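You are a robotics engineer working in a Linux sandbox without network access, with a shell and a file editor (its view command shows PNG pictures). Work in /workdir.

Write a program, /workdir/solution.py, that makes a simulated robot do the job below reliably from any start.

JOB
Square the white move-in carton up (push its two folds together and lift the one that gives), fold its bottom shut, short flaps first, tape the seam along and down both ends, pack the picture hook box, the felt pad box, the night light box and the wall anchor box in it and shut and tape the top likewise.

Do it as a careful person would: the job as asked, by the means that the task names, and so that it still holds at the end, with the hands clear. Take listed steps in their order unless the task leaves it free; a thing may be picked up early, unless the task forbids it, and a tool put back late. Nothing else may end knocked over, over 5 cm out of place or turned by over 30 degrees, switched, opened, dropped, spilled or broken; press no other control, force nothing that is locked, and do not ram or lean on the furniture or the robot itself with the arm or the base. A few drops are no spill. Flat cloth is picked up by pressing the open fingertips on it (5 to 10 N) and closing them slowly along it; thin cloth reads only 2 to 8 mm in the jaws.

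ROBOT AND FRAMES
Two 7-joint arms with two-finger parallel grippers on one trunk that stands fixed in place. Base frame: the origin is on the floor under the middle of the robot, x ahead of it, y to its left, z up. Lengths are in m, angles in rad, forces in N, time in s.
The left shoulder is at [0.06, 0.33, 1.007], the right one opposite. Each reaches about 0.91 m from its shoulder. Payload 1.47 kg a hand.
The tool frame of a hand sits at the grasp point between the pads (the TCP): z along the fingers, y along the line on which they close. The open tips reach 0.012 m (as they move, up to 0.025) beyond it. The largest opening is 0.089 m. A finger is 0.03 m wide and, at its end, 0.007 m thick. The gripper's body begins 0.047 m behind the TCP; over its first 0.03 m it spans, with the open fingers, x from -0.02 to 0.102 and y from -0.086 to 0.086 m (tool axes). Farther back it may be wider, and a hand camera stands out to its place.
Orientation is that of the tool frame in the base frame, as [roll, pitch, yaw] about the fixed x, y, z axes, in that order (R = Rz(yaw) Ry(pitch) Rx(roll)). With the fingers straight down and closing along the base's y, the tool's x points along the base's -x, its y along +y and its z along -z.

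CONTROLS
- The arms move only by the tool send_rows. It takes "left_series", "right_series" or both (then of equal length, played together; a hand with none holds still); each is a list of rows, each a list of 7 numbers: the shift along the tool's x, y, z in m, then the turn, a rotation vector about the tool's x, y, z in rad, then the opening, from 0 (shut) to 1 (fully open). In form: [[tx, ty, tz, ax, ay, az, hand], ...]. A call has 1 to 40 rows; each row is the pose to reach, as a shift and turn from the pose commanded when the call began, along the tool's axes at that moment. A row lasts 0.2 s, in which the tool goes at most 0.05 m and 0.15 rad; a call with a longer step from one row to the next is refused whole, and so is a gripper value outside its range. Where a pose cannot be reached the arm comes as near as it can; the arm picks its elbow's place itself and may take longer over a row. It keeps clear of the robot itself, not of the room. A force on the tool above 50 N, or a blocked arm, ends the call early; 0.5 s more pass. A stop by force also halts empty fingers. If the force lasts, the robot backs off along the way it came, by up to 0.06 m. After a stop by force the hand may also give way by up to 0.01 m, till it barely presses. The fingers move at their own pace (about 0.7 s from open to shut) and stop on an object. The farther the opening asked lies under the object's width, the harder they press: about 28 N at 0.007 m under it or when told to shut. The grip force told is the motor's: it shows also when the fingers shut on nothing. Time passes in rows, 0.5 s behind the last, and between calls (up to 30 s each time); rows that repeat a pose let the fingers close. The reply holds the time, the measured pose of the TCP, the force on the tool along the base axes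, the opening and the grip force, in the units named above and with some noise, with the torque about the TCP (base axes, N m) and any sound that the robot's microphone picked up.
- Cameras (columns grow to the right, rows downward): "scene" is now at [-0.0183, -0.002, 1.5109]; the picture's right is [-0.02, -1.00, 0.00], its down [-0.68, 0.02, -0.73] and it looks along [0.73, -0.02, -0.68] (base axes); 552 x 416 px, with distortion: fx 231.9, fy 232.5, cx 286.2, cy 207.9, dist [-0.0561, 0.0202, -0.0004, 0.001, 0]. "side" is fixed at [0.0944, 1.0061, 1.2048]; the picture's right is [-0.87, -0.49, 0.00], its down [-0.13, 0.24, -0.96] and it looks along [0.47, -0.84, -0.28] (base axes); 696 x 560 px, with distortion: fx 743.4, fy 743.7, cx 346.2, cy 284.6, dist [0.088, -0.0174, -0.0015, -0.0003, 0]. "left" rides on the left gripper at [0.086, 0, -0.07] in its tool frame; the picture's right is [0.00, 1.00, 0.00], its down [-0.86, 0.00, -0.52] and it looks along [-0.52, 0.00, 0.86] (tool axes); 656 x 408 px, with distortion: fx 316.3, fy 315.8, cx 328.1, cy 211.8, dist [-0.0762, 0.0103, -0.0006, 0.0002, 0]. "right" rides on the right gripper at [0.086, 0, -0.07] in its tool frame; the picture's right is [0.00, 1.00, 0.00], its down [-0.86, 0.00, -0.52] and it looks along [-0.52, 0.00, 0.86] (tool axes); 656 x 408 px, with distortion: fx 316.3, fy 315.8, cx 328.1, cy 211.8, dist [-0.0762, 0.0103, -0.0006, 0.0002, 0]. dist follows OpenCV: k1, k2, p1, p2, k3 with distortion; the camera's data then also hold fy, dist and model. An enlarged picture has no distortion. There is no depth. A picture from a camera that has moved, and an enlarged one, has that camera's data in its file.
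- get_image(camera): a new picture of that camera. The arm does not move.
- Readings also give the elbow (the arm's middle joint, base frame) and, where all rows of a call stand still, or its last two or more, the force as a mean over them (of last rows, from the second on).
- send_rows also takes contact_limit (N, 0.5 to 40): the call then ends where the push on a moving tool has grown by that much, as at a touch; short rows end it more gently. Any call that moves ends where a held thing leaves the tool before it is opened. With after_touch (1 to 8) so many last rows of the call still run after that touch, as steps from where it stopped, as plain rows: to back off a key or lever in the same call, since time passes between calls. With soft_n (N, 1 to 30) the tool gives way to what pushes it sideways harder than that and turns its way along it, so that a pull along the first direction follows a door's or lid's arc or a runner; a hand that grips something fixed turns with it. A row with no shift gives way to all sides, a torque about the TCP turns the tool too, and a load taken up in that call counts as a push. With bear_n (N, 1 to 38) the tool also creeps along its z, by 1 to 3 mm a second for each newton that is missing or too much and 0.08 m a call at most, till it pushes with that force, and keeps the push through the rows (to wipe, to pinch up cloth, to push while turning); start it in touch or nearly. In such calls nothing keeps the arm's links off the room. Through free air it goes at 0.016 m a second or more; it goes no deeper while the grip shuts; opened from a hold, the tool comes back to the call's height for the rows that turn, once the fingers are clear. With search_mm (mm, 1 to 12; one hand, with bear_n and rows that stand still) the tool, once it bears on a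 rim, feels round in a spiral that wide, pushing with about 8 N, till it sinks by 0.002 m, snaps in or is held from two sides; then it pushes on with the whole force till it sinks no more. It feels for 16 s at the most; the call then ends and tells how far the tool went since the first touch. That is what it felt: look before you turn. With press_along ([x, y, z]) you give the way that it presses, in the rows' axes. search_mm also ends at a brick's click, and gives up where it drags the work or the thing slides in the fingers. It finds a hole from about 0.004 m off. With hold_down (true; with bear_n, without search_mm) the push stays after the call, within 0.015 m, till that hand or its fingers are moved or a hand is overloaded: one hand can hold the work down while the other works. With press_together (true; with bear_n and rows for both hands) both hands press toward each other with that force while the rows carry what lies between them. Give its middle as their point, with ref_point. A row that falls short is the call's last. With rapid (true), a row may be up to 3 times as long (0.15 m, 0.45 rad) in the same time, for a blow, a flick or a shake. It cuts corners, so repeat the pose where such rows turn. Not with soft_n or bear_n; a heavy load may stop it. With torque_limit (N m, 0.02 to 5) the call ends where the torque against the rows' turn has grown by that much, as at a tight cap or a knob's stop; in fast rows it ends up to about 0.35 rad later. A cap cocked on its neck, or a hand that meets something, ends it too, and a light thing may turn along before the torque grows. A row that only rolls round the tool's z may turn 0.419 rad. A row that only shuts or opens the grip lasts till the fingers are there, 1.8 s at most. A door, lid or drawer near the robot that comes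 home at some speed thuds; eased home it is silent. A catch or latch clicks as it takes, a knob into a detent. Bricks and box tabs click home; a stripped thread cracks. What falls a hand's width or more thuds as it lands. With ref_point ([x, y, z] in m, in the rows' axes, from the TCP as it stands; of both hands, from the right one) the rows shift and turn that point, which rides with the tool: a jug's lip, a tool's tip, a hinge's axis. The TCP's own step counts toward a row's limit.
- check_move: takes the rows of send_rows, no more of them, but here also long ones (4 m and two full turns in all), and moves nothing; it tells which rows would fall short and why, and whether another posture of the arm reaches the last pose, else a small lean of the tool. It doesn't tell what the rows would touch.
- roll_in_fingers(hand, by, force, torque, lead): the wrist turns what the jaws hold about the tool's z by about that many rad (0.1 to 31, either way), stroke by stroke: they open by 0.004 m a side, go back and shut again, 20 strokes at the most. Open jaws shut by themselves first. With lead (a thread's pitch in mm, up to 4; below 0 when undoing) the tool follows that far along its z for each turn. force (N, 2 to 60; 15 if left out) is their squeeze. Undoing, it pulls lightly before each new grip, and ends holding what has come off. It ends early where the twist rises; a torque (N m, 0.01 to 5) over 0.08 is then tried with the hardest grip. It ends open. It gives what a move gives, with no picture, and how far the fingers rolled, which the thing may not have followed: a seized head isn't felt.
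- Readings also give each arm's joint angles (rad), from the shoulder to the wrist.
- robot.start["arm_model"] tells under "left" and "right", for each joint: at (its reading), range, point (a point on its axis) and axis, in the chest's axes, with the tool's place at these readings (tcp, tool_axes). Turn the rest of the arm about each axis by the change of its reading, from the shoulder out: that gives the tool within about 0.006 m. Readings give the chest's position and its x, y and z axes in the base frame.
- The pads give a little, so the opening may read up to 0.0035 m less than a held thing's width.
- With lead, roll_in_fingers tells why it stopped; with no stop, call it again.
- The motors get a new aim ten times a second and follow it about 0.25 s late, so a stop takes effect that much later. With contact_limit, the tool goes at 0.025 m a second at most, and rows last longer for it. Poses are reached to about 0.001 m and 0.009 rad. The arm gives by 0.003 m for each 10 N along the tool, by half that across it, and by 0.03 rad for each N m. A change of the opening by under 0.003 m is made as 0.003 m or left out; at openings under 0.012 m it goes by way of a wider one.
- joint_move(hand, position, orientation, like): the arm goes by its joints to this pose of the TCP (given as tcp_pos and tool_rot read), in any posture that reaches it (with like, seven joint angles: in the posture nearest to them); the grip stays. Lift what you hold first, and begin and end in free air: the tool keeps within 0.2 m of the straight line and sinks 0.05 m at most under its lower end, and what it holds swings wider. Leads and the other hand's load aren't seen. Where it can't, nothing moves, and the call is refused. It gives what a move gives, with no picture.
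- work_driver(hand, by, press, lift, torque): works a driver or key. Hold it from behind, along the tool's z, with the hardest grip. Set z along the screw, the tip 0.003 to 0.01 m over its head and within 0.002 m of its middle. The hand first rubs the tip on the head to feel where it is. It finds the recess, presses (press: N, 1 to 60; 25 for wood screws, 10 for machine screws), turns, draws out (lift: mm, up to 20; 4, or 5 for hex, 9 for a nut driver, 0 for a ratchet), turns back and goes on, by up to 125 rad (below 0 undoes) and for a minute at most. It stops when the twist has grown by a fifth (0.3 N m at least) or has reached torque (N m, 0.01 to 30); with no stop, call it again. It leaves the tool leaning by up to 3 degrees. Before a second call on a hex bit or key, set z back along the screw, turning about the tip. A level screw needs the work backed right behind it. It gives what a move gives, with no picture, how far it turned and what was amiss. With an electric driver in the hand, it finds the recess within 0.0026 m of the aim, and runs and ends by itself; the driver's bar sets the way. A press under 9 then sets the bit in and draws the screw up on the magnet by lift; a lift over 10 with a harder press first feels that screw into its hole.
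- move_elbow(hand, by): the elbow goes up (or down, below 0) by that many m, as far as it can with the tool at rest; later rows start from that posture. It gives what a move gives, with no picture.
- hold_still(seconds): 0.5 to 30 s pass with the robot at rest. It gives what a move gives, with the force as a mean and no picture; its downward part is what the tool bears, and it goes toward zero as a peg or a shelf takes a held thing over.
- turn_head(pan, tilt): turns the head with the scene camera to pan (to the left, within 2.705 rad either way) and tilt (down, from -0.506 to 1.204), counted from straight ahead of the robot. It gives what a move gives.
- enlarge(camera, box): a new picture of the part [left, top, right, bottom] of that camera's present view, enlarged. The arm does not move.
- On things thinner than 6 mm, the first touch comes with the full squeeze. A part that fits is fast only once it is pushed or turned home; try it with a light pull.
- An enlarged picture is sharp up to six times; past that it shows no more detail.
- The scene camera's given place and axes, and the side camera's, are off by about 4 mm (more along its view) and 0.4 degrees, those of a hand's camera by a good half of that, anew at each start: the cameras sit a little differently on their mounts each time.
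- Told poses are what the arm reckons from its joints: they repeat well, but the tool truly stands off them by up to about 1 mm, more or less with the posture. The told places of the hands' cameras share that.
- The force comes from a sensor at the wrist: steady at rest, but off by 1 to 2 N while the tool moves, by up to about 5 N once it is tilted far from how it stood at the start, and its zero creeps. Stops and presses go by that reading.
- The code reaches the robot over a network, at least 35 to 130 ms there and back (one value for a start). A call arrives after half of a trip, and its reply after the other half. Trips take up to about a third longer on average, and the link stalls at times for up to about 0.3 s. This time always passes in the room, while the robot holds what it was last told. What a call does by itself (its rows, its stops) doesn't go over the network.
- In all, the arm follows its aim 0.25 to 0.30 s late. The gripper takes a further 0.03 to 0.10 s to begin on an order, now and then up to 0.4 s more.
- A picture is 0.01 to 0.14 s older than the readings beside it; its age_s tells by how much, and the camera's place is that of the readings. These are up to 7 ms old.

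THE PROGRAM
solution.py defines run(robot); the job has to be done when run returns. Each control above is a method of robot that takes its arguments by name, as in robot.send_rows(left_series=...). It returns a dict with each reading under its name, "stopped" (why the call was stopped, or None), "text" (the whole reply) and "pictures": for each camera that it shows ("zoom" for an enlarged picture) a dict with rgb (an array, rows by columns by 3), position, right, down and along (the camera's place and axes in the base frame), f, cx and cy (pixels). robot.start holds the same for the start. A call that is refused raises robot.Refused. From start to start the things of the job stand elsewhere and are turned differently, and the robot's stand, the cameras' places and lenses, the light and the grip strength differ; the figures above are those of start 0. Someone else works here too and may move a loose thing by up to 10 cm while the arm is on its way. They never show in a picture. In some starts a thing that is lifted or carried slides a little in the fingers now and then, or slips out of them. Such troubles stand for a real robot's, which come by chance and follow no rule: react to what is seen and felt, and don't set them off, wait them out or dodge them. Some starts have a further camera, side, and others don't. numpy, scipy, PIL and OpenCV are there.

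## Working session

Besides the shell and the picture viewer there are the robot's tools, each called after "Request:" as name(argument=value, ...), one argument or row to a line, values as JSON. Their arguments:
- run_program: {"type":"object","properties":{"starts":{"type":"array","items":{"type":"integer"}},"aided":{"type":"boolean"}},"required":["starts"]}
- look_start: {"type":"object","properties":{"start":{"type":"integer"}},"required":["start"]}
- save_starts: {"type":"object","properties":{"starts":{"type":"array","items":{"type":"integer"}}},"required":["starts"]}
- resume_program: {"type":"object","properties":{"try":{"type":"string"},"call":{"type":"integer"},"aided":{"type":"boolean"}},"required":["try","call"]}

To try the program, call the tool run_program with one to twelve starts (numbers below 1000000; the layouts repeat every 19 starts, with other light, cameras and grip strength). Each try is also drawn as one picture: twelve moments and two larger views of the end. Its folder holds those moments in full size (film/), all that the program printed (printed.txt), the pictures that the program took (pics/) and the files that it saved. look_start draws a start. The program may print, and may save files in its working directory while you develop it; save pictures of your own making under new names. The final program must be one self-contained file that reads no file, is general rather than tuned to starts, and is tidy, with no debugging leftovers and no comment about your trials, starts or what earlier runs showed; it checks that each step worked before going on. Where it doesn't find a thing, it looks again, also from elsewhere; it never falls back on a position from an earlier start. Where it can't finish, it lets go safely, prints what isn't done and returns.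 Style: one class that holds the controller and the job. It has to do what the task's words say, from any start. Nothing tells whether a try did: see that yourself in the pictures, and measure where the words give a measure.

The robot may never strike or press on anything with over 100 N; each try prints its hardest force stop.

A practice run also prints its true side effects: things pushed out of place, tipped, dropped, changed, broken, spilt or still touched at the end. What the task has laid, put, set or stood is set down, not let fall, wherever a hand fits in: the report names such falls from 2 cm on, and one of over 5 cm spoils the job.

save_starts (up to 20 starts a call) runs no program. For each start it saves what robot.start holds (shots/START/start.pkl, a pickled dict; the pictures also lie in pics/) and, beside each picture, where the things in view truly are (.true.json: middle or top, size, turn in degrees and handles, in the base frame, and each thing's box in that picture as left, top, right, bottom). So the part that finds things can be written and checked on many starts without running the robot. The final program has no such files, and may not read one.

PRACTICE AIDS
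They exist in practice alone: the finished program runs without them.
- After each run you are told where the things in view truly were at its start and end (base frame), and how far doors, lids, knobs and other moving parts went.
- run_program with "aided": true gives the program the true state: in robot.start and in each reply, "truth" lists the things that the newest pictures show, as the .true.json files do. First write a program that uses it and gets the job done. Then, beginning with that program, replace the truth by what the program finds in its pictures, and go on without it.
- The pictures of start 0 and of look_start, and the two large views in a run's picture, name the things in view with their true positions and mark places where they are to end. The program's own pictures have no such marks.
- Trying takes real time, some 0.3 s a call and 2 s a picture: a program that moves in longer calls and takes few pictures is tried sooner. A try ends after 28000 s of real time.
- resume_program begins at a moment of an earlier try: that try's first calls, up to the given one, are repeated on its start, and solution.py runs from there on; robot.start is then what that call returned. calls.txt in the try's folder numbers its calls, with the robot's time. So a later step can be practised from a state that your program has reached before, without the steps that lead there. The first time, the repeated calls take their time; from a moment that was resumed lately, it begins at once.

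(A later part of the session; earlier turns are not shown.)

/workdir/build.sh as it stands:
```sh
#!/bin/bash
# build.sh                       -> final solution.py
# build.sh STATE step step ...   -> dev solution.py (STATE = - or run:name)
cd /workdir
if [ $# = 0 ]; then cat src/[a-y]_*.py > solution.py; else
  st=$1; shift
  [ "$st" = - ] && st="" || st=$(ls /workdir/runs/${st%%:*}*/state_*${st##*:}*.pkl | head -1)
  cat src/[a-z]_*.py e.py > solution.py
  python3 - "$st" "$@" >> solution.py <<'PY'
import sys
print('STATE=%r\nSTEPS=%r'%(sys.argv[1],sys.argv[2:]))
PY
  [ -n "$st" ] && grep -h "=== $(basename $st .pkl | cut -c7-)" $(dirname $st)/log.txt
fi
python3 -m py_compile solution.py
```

```bash
cd /workdir; cat src/b_ctrl.py; cat mont.py
```

```text
class CartonJob:
    """The two arms, the cameras and the steps of the job."""

    def __init__(self, robot):
        self.robot = robot
        self.reply = robot.start
        self.aim = {hand: self.pose(hand) for hand in HANDS}
        self.zero = {hand: np.zeros(3) for hand in HANDS}
        self.held = {hand: None for hand in HANDS}
        self.sounds = ""
        self.sight_error, self.sightings = np.zeros(6), []
        self.overview = self.clearance = self.table_edge = None
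        self.carton = self.shape = self.flaps = self.bottom_near = self.taping_spot = None
        self.gun = self.gun_home = self.first_slip = None
        self.middle, self.top_folded = ON_FLAPS, False
        self.gun_hold = self.first_hold = self.box_grip = self.last_box = None

    # Moving the arms

    def call(self, control, **arguments):
        reply = getattr(self.robot, control)(**arguments)
        if "left_tcp_pos" in reply:
            self.reply = reply
        self.sounds += " ".join(line for line in reply["text"].splitlines() if line.startswith("heard"))
        return reply

    def pose(self, hand):
        axes = Rotation.from_euler("xyz", self.reply[f"{hand}_tool_rot"]).as_matrix()
        return Pose(np.array(self.reply[f"{hand}_tcp_pos"]), axes, self.reply[f"{hand}_width"])

    def tare(self, *hands):
        for hand in hands:
            self.zero[hand] = np.array(self.reply[f"{hand}_ft_force"])

    def force(self, hand):
        """The force that the hand exerts, counted from its last taring."""
        return self.zero[hand] - self.reply[f"{hand}_ft_force"]

    def wait(self, seconds):
        self.call("hold_still", seconds=seconds)

    def rows(self, paths, speed, turn):
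        """Cut the hands' paths into rows that are played together."""
        rows, last = [], {hand: self.aim[hand] for hand in paths}
        for poses in zip(*paths.values()):
            goal = {hand: pose._replace(gap=last[hand].gap) if pose.gap is None else pose
                    for hand, pose in zip(paths, poses)}
            turns = {hand: turn_between(last[hand].axes, goal[hand].axes) for hand in paths}
            count = math.ceil(max(max(np.linalg.norm(goal[hand].at - last[hand].at) / speed,
                                      np.linalg.norm(turns[hand]) / turn, 1.0) for hand in paths))
            for share in np.arange(1, count + 1) / count:
                rows.append({hand: Pose(last[hand].at + (goal[hand].at - last[hand].at) * share,
                                        last[hand].axes @ Rotation.from_rotvec(turns[hand] * share).as_matrix(),
                                        goal[hand].gap) for hand in paths})
            last = goal
        return rows

    def send(self, rows, **options):
        """One call of send_rows; returns why it ended early, if it did."""
        series = {}
        for hand in rows[0]:
            start = self.aim[hand]
            series[f"{hand}_series"] = [
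                [*map(float, start.axes.T @ (row[hand].at - start.at)),
                 *map(float, turn_between(start.axes, row[hand].axes)),
                 float(np.clip(row[hand].gap / OPEN, 0.0, 1.0))] for row in rows]
        reply = self.call("send_rows", **series, **options)
        self.aim.update(rows[-1])
        reason = reply["stopped"] or next((line for line in reply["text"].splitlines() if "out of reach" in line), None)
        if reason:
            for hand in HANDS if reply["stopped"] else rows[0]:
                self.aim[hand] = self.pose(hand)._replace(gap=self.aim[hand].gap)
        for hand in HANDS:
            self.check_grip(hand)
        return reason

    def check_grip(self, hand):
        """See that a hand still has what it holds; where the grip has gone slack, the fingers get time to catch it."""
        def slack():
            return self.pose(hand).gap < 0.005 or self.reply[f"{hand}_finger_force"] < 2.0

        thing = self.held[hand]
        if thing and slack():
            self.wait(2)
            if slack():
                self.held[hand] = None
            raise Trouble(f"the {thing.name} has slipped in the {hand} hand")

    def move(self, paths, speed=FAST, turn=0.12):
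        """Take each hand of paths through its poses, all in step."""
        rows, shortfalls = self.rows(paths, speed, turn), 0
        while rows:
            batch = rows[:min(40, int(2.8 / turn))]
            reason = self.send(batch)
            if not reason:
                rows = rows[len(batch):]
                continue
            done = int(re.search(r"row (\d+)", reason + " row 1").group(1))
            if "out of reach" in reason:
                shortfalls += 1
                if shortfalls > 8 or any(np.linalg.norm(self.aim[hand].at - goal.at) > 0.012
                                         or np.linalg.norm(turn_between(self.aim[hand].axes, goal.axes)) > 0.06
                                         for hand, goal in batch[done - 1].items()):
                    raise OutOfReach(reason)
            elif "left the tool" in reason:
                done = min(done, len(rows) - 1)
            else:
                raise Trouble(reason)
            rows = self.rows({hand: [row[hand] for row in rows[done:]] for hand in paths}, speed * 1.01, turn * 1.01)

    def go(self, hand, *poses, speed=FAST, turn=0.12):
        self.move({hand: poses}, speed, turn)

    def nudge(self, hand, by, speed=EASY):
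        self.go(hand, shifted(self.aim[hand], by), speed=speed)

    def grip(self, hand, gap):
        """Open or shut the jaws where they are; returns the opening reached."""
        self.go(hand, self.aim[hand]._replace(gap=gap))
        return self.pose(hand).gap

    def touch(self, hand, by, newtons=2.0):
        """Move until the hand meets something; returns whether it did."""
        rows = self.rows({hand: [shifted(self.aim[hand], by)]}, 0.002, 0.1)[:40]
        return bool(self.send(rows, contact_limit=newtons))

    def press(self, hand, direction, newtons, limit, give=0.0008, excess=0.2):
        """Push on by short steps, which leave the other hand's hold alone; returns whether the force is reached."""
        gone = step = 0.0
        for _ in range(20):
            missing = newtons - self.force(hand) @ direction
            if -excess < missing / newtons < 0.2:
                return True
            if missing * step < 0:
                give /= 2
            step = float(np.clip(missing * give, -0.006, 0.006))
            gone += step
            if gone > limit:
                break
            self.nudge(hand, direction * step, SLOW)
        return False

    def hold_down(self, hand, newtons, give=0.0008, limit=0.022):
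        if not self.press(hand, -UP, newtons, limit, give):
            raise Trouble(f"the {hand} hand finds nothing firm to press on")

    def way(self, hand, goal, height):
        """A way through free air, no lower than height, that keeps the wrist within its turn."""
        start = self.aim[hand]
        (swing, twist), (goal_swing, goal_twist) = swing_twist(start.axes), swing_twist(goal.axes)
        wound = bearing(start.at - SHOULDERS[hand]) + SIDES[hand] * math.degrees(self.reply[f"{hand}_joint angles"][6])
        twist = wound + wrap(twist - wound)
        goal_twist = LEAST_TWIST[hand] + (goal_twist - LEAST_TWIST[hand]) % 360
        begin, end = (pose.at + UP * max(0.0, height - pose.at[2]) for pose in (start, goal))
        poses = [within_reach(hand, Pose(begin + (end - begin) * share,
                                         from_swing_twist(swing + (goal_swing - swing) * share,
                                                          twist + (goal_twist - twist) * share), goal.gap))
                 for share in np.linspace(0, 1, 7)]
        return [poses[0]._replace(gap=start.gap)] + poses[1:] + [within_reach(hand, goal)]

    def travel(self, goals, height):
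        """Take hands through free air to their goals; an arm that gets stuck goes by its joints."""
        try:
            self.move({hand: self.way(hand, goal, height) for hand, goal in goals.items()})
        except OutOfReach:
            for hand, goal in goals.items():
                self.swing(hand, self.way(hand, goal, height)[-2])
                self.go(hand, *self.way(hand, goal, height)[-2:])
        for hand in goals:      # A row that falls short under load leaves the robot with another aim than is noted.
            if not self.held[hand] and np.linalg.norm(self.pose(hand).at - self.aim[hand].at) > 0.003:
                goal, self.aim[hand] = self.aim[hand], self.pose(hand)._replace(gap=self.aim[hand].gap)
                self.go(hand, goal)

    def swing(self, hand, pose):
        """Go to a pose by the joints, into the posture with the elbow up and the wrist unwound."""
        azimuth = bearing(pose.at - SHOULDERS[hand])
        twist = wrap(swing_twist(pose.axes)[1] - azimuth)
        like = [-SIDES[hand] * math.radians(azimuth), 0.1, 0.0, 1.7, 0.0, 1.4, SIDES[hand] * math.radians(twist)]
        try:
            self.call("joint_move", hand=hand, position=pose.at.tolist(), like=like,
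                      orientation=Rotation.from_matrix(pose.axes).as_euler("xyz").tolist())
        except self.robot.Refused as refusal:
            raise OutOfReach(f"the {hand} arm finds no way: {refusal}") from refusal
        self.aim[hand] = self.pose(hand)._replace(gap=self.aim[hand].gap)

    def parked(self, hand):
        return np.linalg.norm(self.aim[hand].at - PARKED[hand]) < 0.01

    def park(self, *hands, height=1.06):
        """Take hands out of the view, and undo the twist that the arms gather on their ways."""
        goals = {hand: Pose(PARKED[hand], frame(-UP, AHEAD)) for hand in hands if not self.parked(hand)}
        if goals:
            self.travel(goals, height)
        for hand, goal in goals.items():
            if max(abs(self.reply[f"{hand}_joint angles"][joint]) for joint in (2, 4)) > 0.35:
                with contextlib.suppress(OutOfReach):
                    self.swing(hand, goal)
import sys
from PIL import Image
def mont(files,out,cols,scale=1.0,crop=None):
    ims=[Image.open(f).convert('RGB') for f in files]
    if crop: ims=[i.crop(crop) for i in ims]
    ims=[i.resize((int(i.width*scale),int(i.height*scale)),Image.LANCZOS) for i in ims]
    w=max(i.width for i in ims);h=max(i.height for i in ims)
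    rows=(len(ims)+cols-1)//cols
    M=Image.new('RGB',(w*cols,h*rows))
    for k,i in enumerate(ims): M.paste(i,((k%cols)*w,(k//cols)*h))
    M.save(out)
if __name__=='__main__':
    mont(sys.argv[4:],sys.argv[1],int(sys.argv[2]),float(sys.argv[3]))
```

```bash
cd /workdir; a=runs/110_start190/pics; b=runs/110_start191/pics; python3 mont.py v/a.png 4 0.6 $a/170_right.png $a/174_right.png $a/238_right.png $a/243_right.png $a/291_right.png $a/295_right.png $a/297_right.png $a/325_right.png $b/171_right.png $b/175_right.png $b/240_right.png $b/245_right.png
```

```text
(no output)
```

View /workdir/v/a.png

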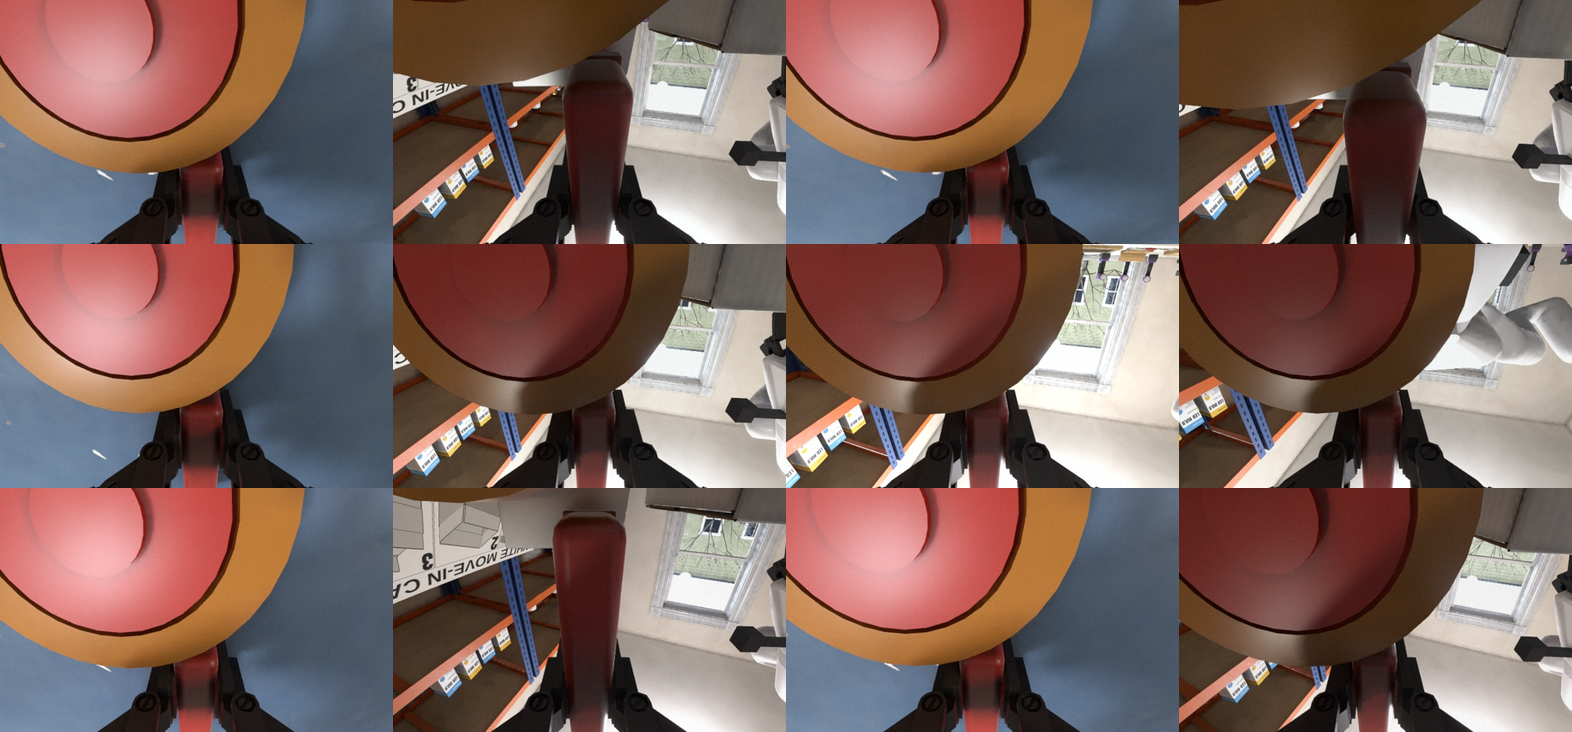

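```bash
cd /workdir; sed -n 150,182p runs/110_start190/calls.txt | tr '\n' ';'; echo; sed -n 152,182p runs/110_start191/calls.txt | tr '\n' ';'; echo; grep -n -A22 'def upright_hold' src/a_head.py; grep -n -A8 'def on_gun' src/a_head.py; grep -n -A8 'def slipped' src/a_head.py; sed -n 48,76p src/a_head.py
```

```text
150 338.4 s send_rows;151 340.3 s send_rows;152 342.1 s send_rows;153 345.7 s send_rows;154 350.9 s send_rows;155 352.2 s send_rows;156 353.4 s joint_move;157 353.5 s enlarge;158 353.6 s enlarge;159 360.4 s enlarge;160 364.4 s send_rows;161 366.8 s send_rows;162 372.4 s send_rows;163 373.6 s send_rows;164 381.9 s send_rows;165 386.3 s send_rows;166 387.3 s send_rows;167 389.5 s send_rows;168 392.6 s send_rows;169 392.7 s enlarge;170 392.8 s enlarge;171 397.7 s send_rows;172 397.8 s enlarge;173 399.2 s send_rows;174 400.6 s send_rows;175 401.7 s send_rows;176 403.9 s send_rows;177 405.2 s send_rows;178 406.7 s send_rows;179 408.7 s send_rows;180 409.7 s send_rows;181 410.6 s send_rows;182 411.6 s send_rows;
152 356.4 s send_rows;153 361.6 s send_rows;154 363.0 s send_rows;155 364.2 s joint_move;156 364.2 s enlarge;157 364.4 s enlarge;158 370.6 s enlarge;159 374.2 s send_rows;160 376.7 s send_rows;161 383.1 s send_rows;162 384.3 s send_rows;163 393.6 s send_rows;164 397.9 s send_rows;165 399.2 s send_rows;166 401.4 s send_rows;167 404.6 s send_rows;168 404.6 s enlarge;169 404.7 s enlarge;170 404.9 s enlarge;171 411.7 s send_rows;172 412.5 s send_rows;173 412.6 s enlarge;174 414.0 s send_rows;175 415.4 s send_rows;176 416.6 s send_rows;177 418.8 s send_rows;178 420.2 s send_rows;179 421.6 s send_rows;180 423.6 s send_rows;181 424.6 s send_rows;182 425.6 s send_rows;
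428:def upright_hold(gun):
429-    """The most upright hold that is in reach: it leaves the wrist most room at the carton's near wall."""
430-    holds = [on_gun(pitch) for pitch in range(0, 36, 5)]
431-    return next((hold for hold in holds if spare_reach("right", joined(lying_pose(gun), hold)) > 0.012), holds[-1])
432-
433-
434-def block(length, width, height, foot=TABLE):
435-    return Shape(np.array([corner for corner, _ in rectangle(length, width, foot)]), UP * height)
436-
437-
438-def tube(angle):
439-    """The carton on its side with its end walls raised by this angle, in the frame of the flat."""
440-    fold = np.array([-FLAT[0] / 2, -FLAT[1] / 2, TABLE + CARD / 2])
441-    wall = np.array([WIDTH * cos(angle), 0.0, WIDTH * sin(angle) + CARD])
442-    return Shape(fold + [0 * AHEAD, LENGTH * AHEAD, LENGTH * AHEAD + wall, wall], np.array([0.0, FLAT[1], 0.0]))
443-
444-
445-def standing(middle, angles, shear=SHEAR):
446-    """The carton with its walls' middle at this height and those upper flaps that have an angle."""
447-    base, rise, _ = block(LENGTH + CARD, WIDTH + CARD, middle + HEIGHT / 2 - TABLE)
448-    base[:, 0] += base[:, 1] * sin(shear if middle == ON_FLAPS else -shear)
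449-    flaps = [(a + 0.005 * unit(b - a), b - 0.005 * unit(b - a),
450-              FLAP * (UP * cos(angle) - unit((a + b) * [1, 1, 0]) * sin(angle)))
417:def on_gun(pitch):
418-    """The hand on the gun's handle, in the gun's frame."""
419-    return Pose(GUN_GRIP, leaning(-AHEAD, pitch, AHEAD), 0.0)
420-
421-
422-def slipped(hold, along, turn, aside=0.0):
423-    """A hold on the gun after that has slid along the pads and turned between them (in rad)."""
424-    pads = joined(GUN_PADS, inverse(lying_pose(Place(along, 0.0, math.degrees(turn)), aside)))
425-    return joined(pads, joined(inverse(GUN_PADS), hold))
422:def slipped(hold, along, turn, aside=0.0):
423-    """A hold on the gun after that has slid along the pads and turned between them (in rad)."""
424-    pads = joined(GUN_PADS, inverse(lying_pose(Place(along, 0.0, math.degrees(turn)), aside)))
425-    return joined(pads, joined(inverse(GUN_PADS), hold))
426-
427-
428-def upright_hold(gun):
429-    """The most upright hold that is in reach: it leaves the wrist most room at the carton's near wall."""
430-    holds = [on_gun(pitch) for pitch in range(0, 36, 5)]
BOX_PITCH = 20                            # of the fingers, which keeps the camera above the carton's rim

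# The tape gun lying on its side; x runs from the middle of its roll toward its tip.
GUN = namedtuple("Tool", "name")("tape gun")
GUN_GRIP = np.array([-0.083, -0.0255, TABLE + 0.036])
GUN_RIM = np.array([0.106, -0.064, TABLE + 0.001])   # what it leans on when it is tilted
GUN_BUTT = np.array([-0.1885, -0.0255, TABLE + 0.029])
ROLLER = np.array([0.108, -0.0595, TABLE + 0.030])
ROLLER_RADIUS = 0.0125
HANDLE = (0.023, 0.033)                   # as the jaws read it, across and from top to bottom
HUB_RADIUS, ROLL_RADIUS, ROLL_TOP = 0.0365, 0.054, TABLE + 0.055
# How it comes to rest after a fall, and to where it is then tipped: rolled about its handle, with its tip raised.
ON_PLATE = (0, 0)
GUN_RESTS = {ON_PLATE: ON_PLATE, (90, 7): (38, 3), (180, 4): (260, 0), (270, 21): (332, 6)}
HANDLE_HOLDS = ((0.07, 20, 0), (0.07, 0, 180), (0.07, 35, 0), (0.07, -15, 180), (0.03, 20, 0), (0.03, 0, 180),
                (0.03, -30, 180), (0.07, 50, 0), (0.03, 50, 0))      # from the butt, lean toward it, camera's heading
TAPE_ENDS = {ON_FLAPS: 0.066, UPRIGHT: 0.050}        # how far the roller goes down an end wall
NEAR_LEAN = 63                            # of the gun at the near wall, which it then meets almost end on

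OPEN = 0.089
FAST, EASY, SLOW = 0.04, 0.012, 0.004     # metres a row
SHOULDERS = {"left": np.array([0.06, 0.33, 1.007]), "right": np.array([0.06, -0.33, 1.007])}
PARKED = {"left": np.array([0.38, 0.64, 1.08]), "right": np.array([0.38, -0.64, 1.08])}
LEAST_TWIST = {"left": -225.0, "right": -170.0}
HAND_CORNERS = np.array([(x, y * side, z) for side in (-1, 1) for x, y, z in (
    (0.0, 0.09, -0.055), (0.108, 0.02, -0.068), (-0.058, 0.02, -0.122), (-0.038, 0.051, -0.15))])
SIGHT_DOUBT = np.array([0.006] * 3 + [0.007] * 3)    # of the scene camera's place and axes
LENS_DOUBT = np.linspace(0.96, 1.04, 9)              # of a hand camera's scale

092: 114-125 all printed done, no side effects; 114 gun slid (retry), 117 long flap caught (retry); pics lost in restart
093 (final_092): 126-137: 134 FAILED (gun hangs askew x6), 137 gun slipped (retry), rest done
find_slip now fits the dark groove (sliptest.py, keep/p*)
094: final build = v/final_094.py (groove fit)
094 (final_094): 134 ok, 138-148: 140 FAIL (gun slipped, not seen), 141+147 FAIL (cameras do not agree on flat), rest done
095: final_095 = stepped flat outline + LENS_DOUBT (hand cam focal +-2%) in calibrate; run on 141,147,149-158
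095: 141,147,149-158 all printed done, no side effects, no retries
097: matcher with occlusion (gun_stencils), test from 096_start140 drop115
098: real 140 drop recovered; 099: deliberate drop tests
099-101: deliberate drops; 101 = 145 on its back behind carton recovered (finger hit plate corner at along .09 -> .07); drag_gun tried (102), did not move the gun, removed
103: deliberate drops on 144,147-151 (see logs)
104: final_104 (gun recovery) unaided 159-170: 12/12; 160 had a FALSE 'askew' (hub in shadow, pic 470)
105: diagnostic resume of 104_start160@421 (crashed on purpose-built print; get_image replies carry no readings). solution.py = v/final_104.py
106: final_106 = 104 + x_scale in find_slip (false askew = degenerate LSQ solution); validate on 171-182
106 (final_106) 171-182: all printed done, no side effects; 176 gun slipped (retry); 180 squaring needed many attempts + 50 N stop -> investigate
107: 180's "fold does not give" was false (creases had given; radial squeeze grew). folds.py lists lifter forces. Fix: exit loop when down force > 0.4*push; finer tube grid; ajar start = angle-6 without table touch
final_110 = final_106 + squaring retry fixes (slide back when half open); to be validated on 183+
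```

```bash
cd /workdir
./build.sh - '0:'
```

```text
(no output)
```

Request:
run_program(
  starts=[190,191,193],
  aided=true,
)

```text
start 190: the program ran to its end; ended at 944 s after 483 calls; force stops 0; side effects: none; picture: runs/111_start190/film.png
truly, at the start (base frame, m): white move-in carton middle [0.69, -0.23, 0.742], turned -90.0 degrees; picture hook box middle [0.805, 0.281, 0.766], turned -172.0 degrees; white move-in carton inside top [0.645, -0.23, 0.818], turned -90.0 degrees; felt pad box middle [0.69, 0.264, 0.763], turned -172.0 degrees; night light box middle [0.82, 0.182, 0.768], turned -172.0 degrees; wall anchor box middle [0.705, 0.165, 0.765], turned -172.0 degrees; white move-in carton back bottom flap middle [0.601, -0.38, 0.751], turned to 0.0 degrees (shut 90.0, open 0.0); white move-in carton front bottom flap middle [0.601, -0.23, 0.742], turned to 0.0 degrees (shut 90.0, open 0.0); white move-in carton left bottom flap middle [0.605, -0.195, 0.748], turned to 0.0 degrees (shut 90.0, open 0.0); white move-in carton right bottom flap middle [0.605, -0.415, 0.744], turned to -0.0 degrees (shut 90.0, open 0.0); white move-in carton back wall middle [0.69, -0.38, 0.751], turned to 178.0 degrees (shut 90.0, open 0.0); white move-in carton left wall middle [0.69, -0.195, 0.748], turned to 2.0 degrees (shut 90.0, open 0.0); white move-in carton back top flap middle [0.779, -0.38, 0.751], turned to 0.0 degrees (shut 90.0, open 0.0); white move-in carton left top flap middle [0.775, -0.195, 0.748], turned to 0.0 degrees (shut 90.0, open 0.0); white move-in carton front top flap middle [0.779, -0.23, 0.742], turned to 0.0 degrees (shut 90.0, open 0.0)
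truly, at the end (base frame, m): white move-in carton middle [0.616, -0.234, 0.792], turned 164.0 degrees; picture hook box middle [0.675, -0.196, 0.764], turned 75.0 degrees; white move-in carton inside top [0.637, -0.16, 0.748], turned 164.0 degrees; felt pad box middle [0.612, -0.175, 0.76], turned 74.0 degrees; night light box middle [0.682, -0.194, 0.8], turned 75.0 degrees; wall anchor box middle [0.612, -0.178, 0.79], turned 74.0 degrees
truly, parts that move: white move-in carton back bottom flap turns from 90 (shut) to 0 (open) degrees: 0 at the start, -1.5 to 90.4 on the way, 90 at the end; white move-in carton front bottom flap turns from 90 (shut) to 0 (open) degrees: 0 at the start, -0.3 to 90.5 on the way, 90 at the end; white move-in carton left bottom flap turns from 90 (shut) to 0 (open) degrees: 0 at the start, 0 to 155.7 on the way, 89.7 at the end; white move-in carton right bottom flap turns from 90 (shut) to 0 (open) degrees: -0 at the start, -0 to 152.8 on the way, 89.7 at the end; white move-in carton back wall turns from 90 (shut) to 0 (open) degrees: 178 at the start, 45 to 178 on the way, 91.7 at the end; white move-in carton left wall turns from 90 (shut) to 0 (open) degrees: 2 at the start, 2 to 135 on the way, 88.3 at the end; white move-in carton back top flap turns from 90 (shut) to 0 (open) degrees: 0 at the start, -58.8 to 91 on the way, 90.3 at the end; white move-in carton left top flap turns from 90 (shut) to 0 (open) degrees: 0 at the start, 0 to 104.7 on the way, 90 at the end

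start 191: the program ran to its end; ended at 913 s after 457 calls; force stops 0; side effects: none; picture: runs/111_start191/film.png
truly, at the start (base frame, m): picture hook box middle [0.652, 0.213, 0.766], turned -79.0 degrees; white move-in carton inside top [0.545, -0.23, 0.818], turned -90.0 degrees; felt pad box middle [0.674, 0.099, 0.763], turned -79.0 degrees; night light box middle [0.75, 0.233, 0.768], turned -79.0 degrees; wall anchor box middle [0.772, 0.119, 0.765], turned -79.0 degrees; white move-in carton left bottom flap middle [0.505, -0.195, 0.748], turned to 0.0 degrees (shut 90.0, open 0.0); white move-in carton front bottom flap middle [0.501, -0.23, 0.742], turned to 0.0 degrees (shut 90.0, open 0.0); white move-in carton back bottom flap middle [0.501, -0.38, 0.751], turned to 0.0 degrees (shut 90.0, open 0.0); white move-in carton left wall middle [0.59, -0.195, 0.748], turned to 2.0 degrees (shut 90.0, open 0.0); white move-in carton right bottom flap middle [0.505, -0.415, 0.744], turned to -0.0 degrees (shut 90.0, open 0.0); white move-in carton back wall middle [0.59, -0.38, 0.751], turned to 178.0 degrees (shut 90.0, open 0.0); white move-in carton right wall middle [0.59, -0.415, 0.744], turned to 2.0 degrees (shut 90.0, open 0.0); white move-in carton left top flap middle [0.675, -0.195, 0.748], turned to 0.0 degrees (shut 90.0, open 0.0); white move-in carton front top flap middle [0.679, -0.23, 0.742], turned to 0.0 degrees (shut 90.0, open 0.0)
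truly, at the end (base frame, m): white move-in carton middle [0.568, -0.192, 0.792], turned 155.0 degrees; picture hook box middle [0.635, -0.158, 0.764], turned -115.0 degrees; white move-in carton inside top [0.601, -0.122, 0.748], turned 155.0 degrees; felt pad box middle [0.571, -0.129, 0.76], turned -115.0 degrees; night light box middle [0.638, -0.159, 0.8], turned -115.0 degrees; wall anchor box middle [0.577, -0.131, 0.79], turned -114.0 degrees; red tape gun middle [0.619, -0.574, 0.769], turned 0.0 degrees
truly, parts that move: white move-in carton left bottom flap turns from 90 (shut) to 0 (open) degrees: 0 at the start, 0 to 155.8 on the way, 89.7 at the end; white move-in carton front bottom flap turns from 90 (shut) to 0 (open) degrees: 0 at the start, 0 to 90.5 on the way, 90 at the end; white move-in carton back bottom flap turns from 90 (shut) to 0 (open) degrees: 0 at the start, -1.5 to 90.4 on the way, 90 at the end; white move-in carton left wall turns from 90 (shut) to 0 (open) degrees: 2 at the start, 2 to 135 on the way, 87.9 at the end; white move-in carton right bottom flap turns from 90 (shut) to 0 (open) degrees: -0 at the start, -0 to 148.7 on the way, 89.7 at the end; white move-in carton back wall turns from 90 (shut) to 0 (open) degrees: 178 at the start, 45 to 178 on the way, 92.1 at the end; white move-in carton right wall turns from 90 (shut) to 0 (open) degrees: 2 at the start, 2 to 135 on the way, 87.9 at the end; white move-in carton left top flap turns from 90 (shut) to 0 (open) degrees: 0 at the start, 0 to 104.8 on the way, 90 at the end

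start 193: the program ran to its end; ended at 1028 s after 494 calls; force stops 0; side effects: none; picture: runs/111_start193/film.png
truly, at the start (base frame, m): picture hook box middle [0.651, 0.128, 0.766], turned -91.0 degrees; white move-in carton inside top [0.553, -0.322, 0.818], turned -79.0 degrees; felt pad box middle [0.649, 0.012, 0.763], turned -91.0 degrees; night light box middle [0.751, 0.125, 0.768], turned -91.0 degrees; wall anchor box middle [0.749, 0.009, 0.765], turned -91.0 degrees; white move-in carton left bottom flap middle [0.507, -0.295, 0.748], turned to 0.0 degrees (shut 90.0, open 0.0); white move-in carton front bottom flap middle [0.509, -0.33, 0.742], turned to 0.0 degrees (shut 90.0, open 0.0); white move-in carton back bottom flap middle [0.538, -0.477, 0.751], turned to 0.0 degrees (shut 90.0, open 0.0); white move-in carton left wall middle [0.59, -0.279, 0.748], turned to 2.0 degrees (shut 90.0, open 0.0); white move-in carton right bottom flap middle [0.548, -0.511, 0.744], turned to -0.0 degrees (shut 90.0, open 0.0); white move-in carton back wall middle [0.625, -0.46, 0.751], turned to 178.0 degrees (shut 90.0, open 0.0); white move-in carton left top flap middle [0.673, -0.263, 0.748], turned to 0.0 degrees (shut 90.0, open 0.0); white move-in carton right wall middle [0.631, -0.495, 0.744], turned to 2.0 degrees (shut 90.0, open 0.0); white move-in carton front top flap middle [0.684, -0.296, 0.742], turned to 0.0 degrees (shut 90.0, open 0.0)
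truly, at the end (base frame, m): white move-in carton middle [0.591, -0.266, 0.792], turned 166.0 degrees; picture hook box middle [0.651, -0.22, 0.764], turned -103.0 degrees; white move-in carton inside top [0.609, -0.192, 0.748], turned 166.0 degrees; felt pad box middle [0.581, -0.205, 0.76], turned -104.0 degrees; night light box middle [0.657, -0.223, 0.8], turned -104.0 degrees; wall anchor box middle [0.589, -0.207, 0.79], turned 77.0 degrees
truly, parts that move: white move-in carton left bottom flap turns from 90 (shut) to 0 (open) degrees: 0 at the start, 0 to 155.4 on the way, 89.7 at the end; white move-in carton front bottom flap turns from 90 (shut) to 0 (open) degrees: 0 at the start, 0 to 90.4 on the way, 90 at the end; white move-in carton back bottom flap turns from 90 (shut) to 0 (open) degrees: 0 at the start, -1.5 to 90.4 on the way, 90 at the end; white move-in carton left wall turns from 90 (shut) to 0 (open) degrees: 2 at the start, 2 to 135 on the way, 87.6 at the end; white move-in carton right bottom flap turns from 90 (shut) to 0 (open) degrees: -0 at the start, -0 to 152 on the way, 89.7 at the end; white move-in carton back wall turns from 90 (shut) to 0 (open) degrees: 178 at the start, 45 to 178 on the way, 92.4 at the end; white move-in carton left top flap turns from 90 (shut) to 0 (open) degrees: 0 at the start, 0 to 104.7 on the way, 90 at the end; white move-in carton right wall turns from 90 (shut) to 0 (open) degrees: 2 at the start, 2 to 135 on the way, 87.6 at the end
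```

```bash
cd /workdir; for s in 190 191 193; do echo == $s; grep -E 'Trouble|where|note slip|note pitch|out of reach' runs/111_start$s/log.txt | cut -c1-260; done
```

```text
== 190
  note pitch 0 grip 27.9
  note slip [-0.1 -0.6]
  note slip [-0.3 -0.9]
  note slip [-0.5 -0.8]
  note pitch 0 grip 27.9
  note slip [ 0.2 -0.7]
  note slip [ 0.1 -0.6]
  note slip [ 0.1 -0.6]
== 191
  note pitch 0 grip 28.3
  note slip [-1.1  0.1]
  note slip [-0.9 -0.6]
  note slip [-0.8  0. ]
  note pitch 0 grip 28.1
  note slip [-1.2  0.1]
  note slip [-1.2  0.5]
  note slip [-0.6  0.7]
== 193
  note pitch 0 grip 27.4
  note slip [-0.7  0.7]
  note slip [-0.7  0. ]
  note slip [-0.5  0.2]
  note pitch 0 grip 27.9
  note slip [0.  0.4]
  note slip [0.3 0.2]
  note slip [-0.2  0.7]
```

```bash
cd /workdir; seq() { awk '{c=($4=="send_rows")?"s":($4=="enlarge")?"E":($4=="joint_move")?"J":($4=="hold_still")?"h":"?"; printf "%s", c; if (NR%50==0) printf " %d\n", NR}' $1; echo; }; for r in 110_start193 111_start193 110_start191 111_start191; do echo $r; seq runs/$r/calls.txt; done; grep '===' runs/111_start193/log.txt | cut -c1-60
```

```text
110_start193
ssJJ??EEs?sEEE?EEsEsssssssEssEssssssssssshssEsJEss 50
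EssssssssEsEssssssEEssEssshssssshsssssEssEsshsssJE 100
EsEssssssssssssssssssssssssss?sss?Ess?s?ssssssssss 150
ssssssssssssssssssss?ssssssssssssssssssssssssssssJ 200
EEEEsssEsssssssssEssEsssssssssEssEsssssshssssssJE? 250
EEss?sssssEsEsssssss?ssE?EEs?sssssEsEsssssss?ssJE? 300
EEs?sssssEsEsssssss?ssE?EEs?ssssssssssssE?EEs?ssss 350
sEsEsssssss?sssJEEssEsssssssshssssEssssshsssssssss 400
sssssssssssssssssssssssss?sss?Ess?s?ssssssssssssss 450
sssssssssssss?ssssssssssssssssssssssssssssssssssss 500
ssssJsssEEE
111_start193
ssJJ??EEs?sEEE?EEsEsssssssEssEssssssssssshssEsJEss 50
EssssssssEsEssssssEEssEssshssssshsssssEssEsshsssJE 100
EsEsssssssssssssssssssssssss?sss?Ess?s?sssssssssss 150
sssssssssssssssss?ssssssssssssssssssssssssssssssJE 200
EEEssEsssssssssEssEsssssssssEssEsssssshssssssJE?EE 250
s?sssssEsEsssssss?sssE?EEss?sssssEsEsssssss?sssE?E 300
Es?sssssEsEsssssss?ssJE?EEss?ssssssssssssE?EEs?sss 350
ssEsEsssssss?ssJEEssEsssssssshsssssEssssshssssssss 400
ssssssssssssssssssssssss?sss?Ess?s?sssssssssssssss 450
ssssssssssss?ssssssssssssssssssssssssssssEEE
110_start191
ssJJ??EEs?sEEE?EEsEssssssssEssEsssssssssssshssEsJE 50
ssEssssssssEsEssssssEEssEssshssssshsssssEssEssEssE 100
sshsssEEsEsssssssssssssssssssssss?sss?Ess?ssssssss 150
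ssssJEEEsssssssssEEEssEsssssssssssssssssssssss?sss 200
?Ess?s?sssssssssssssssssssssssss?sssssssssssssssss 250
ssssssssssEEEEsEssssssssJEsEssssssssJJEssEsssssshs 300
ssssJE?EEs?sssssEsEsssssss?ssE?EEs?sssssEsEsssssss 350
?ssE?EEs?sssssEsEsssssss?ssE?EEs?sssssEsEsssssss?s 400
sEEssEsssssssshsssssEssssshsssssssssssssssssssssss 450
ssssssssssss?sss?Ess?s?sssssssssssssssssssss?sssss 500
sssssssssssssssssssssssJsssEEE
111_start191
ssJJ??EEs?sEEE?EEsEsssssssEssEssssssssssshssEsJEss 50
EssssssssEsEssssssEEssEssshssssshsssssEssEsshsssEE 100
sEssssssssssssssssssssssss?sss?Ess?s?sssssssssssss 150
ssssssssss?ssssssssssssssssssssssssssssssssEEEEsEs 200
sssssssJJEsEssssssssJEssEsssssshsssssJE?EEs?sssssE 250
sEsssssss?ssE?EEs?sssssEsEsssssss?sssE?EEs?sssssEs 300
Esssssss?ssE?EEs?sssssEsEsssssss?ssEEssEssssssshss 350
sssEssssshssssssssssssssssssssssssssssssssss?sss?E 400
ss?s?sssssssssssssssssssssss?sssssssssssssssssssss 450
ssssEEE
=== s00 call 0 t=0 carton None L0.0,0.2,-0.5,1.8,0.1,1.2,2.6
=== s01 call 15 t=23 carton (0.6126,-0.3857,-79.3) L-0.7,-0.
=== s02 call 45 t=98 carton (0.6152,-0.3578,-79.6) L-1.3,0.9
=== s03 call 58 t=136 carton (0.6200,-0.1900,-95.0) L-0.1,0.
=== s04 call 69 t=164 carton (0.6310,-0.1905,-14.2) L-1.1,-0
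=== s05 call 86 t=213 carton (0.6305,-0.1895,-13.8) L0.1,0.5
=== s06 call 96 t=252 carton (0.6195,-0.1875,-15.9) L0.2,0.6
=== s07 call 201 t=439 carton (0.6265,-0.1880,-13.2) L-0.8,-
=== s08 call 202 t=439 carton (0.6265,-0.1880,-13.2) L-0.8,-
=== s09 call 226 t=497 carton (0.6000,-0.1900,-10.0) L0.1,0.
=== s10 call 246 t=553 carton (0.6000,-0.1865,-12.1) L-0.7,-
=== s11 call 271 t=604 carton (0.5990,-0.1870,-11.9) L-0.5,-
=== s12 call 297 t=656 carton (0.5995,-0.1875,-11.9) L-0.5,-
=== s13 call 322 t=709 carton (0.5995,-0.1875,-11.9) L-0.7,-
=== s14 call 366 t=802 carton (0.6010,-0.1875,-12.1) L-0.8,-
=== s15 call 493 t=1027 carton (0.6064,-0.1883,-14.2) L-0.8,
=== end call 494 t=1027 carton (0.6064,-0.1883,-14.2) L-0.8,
```

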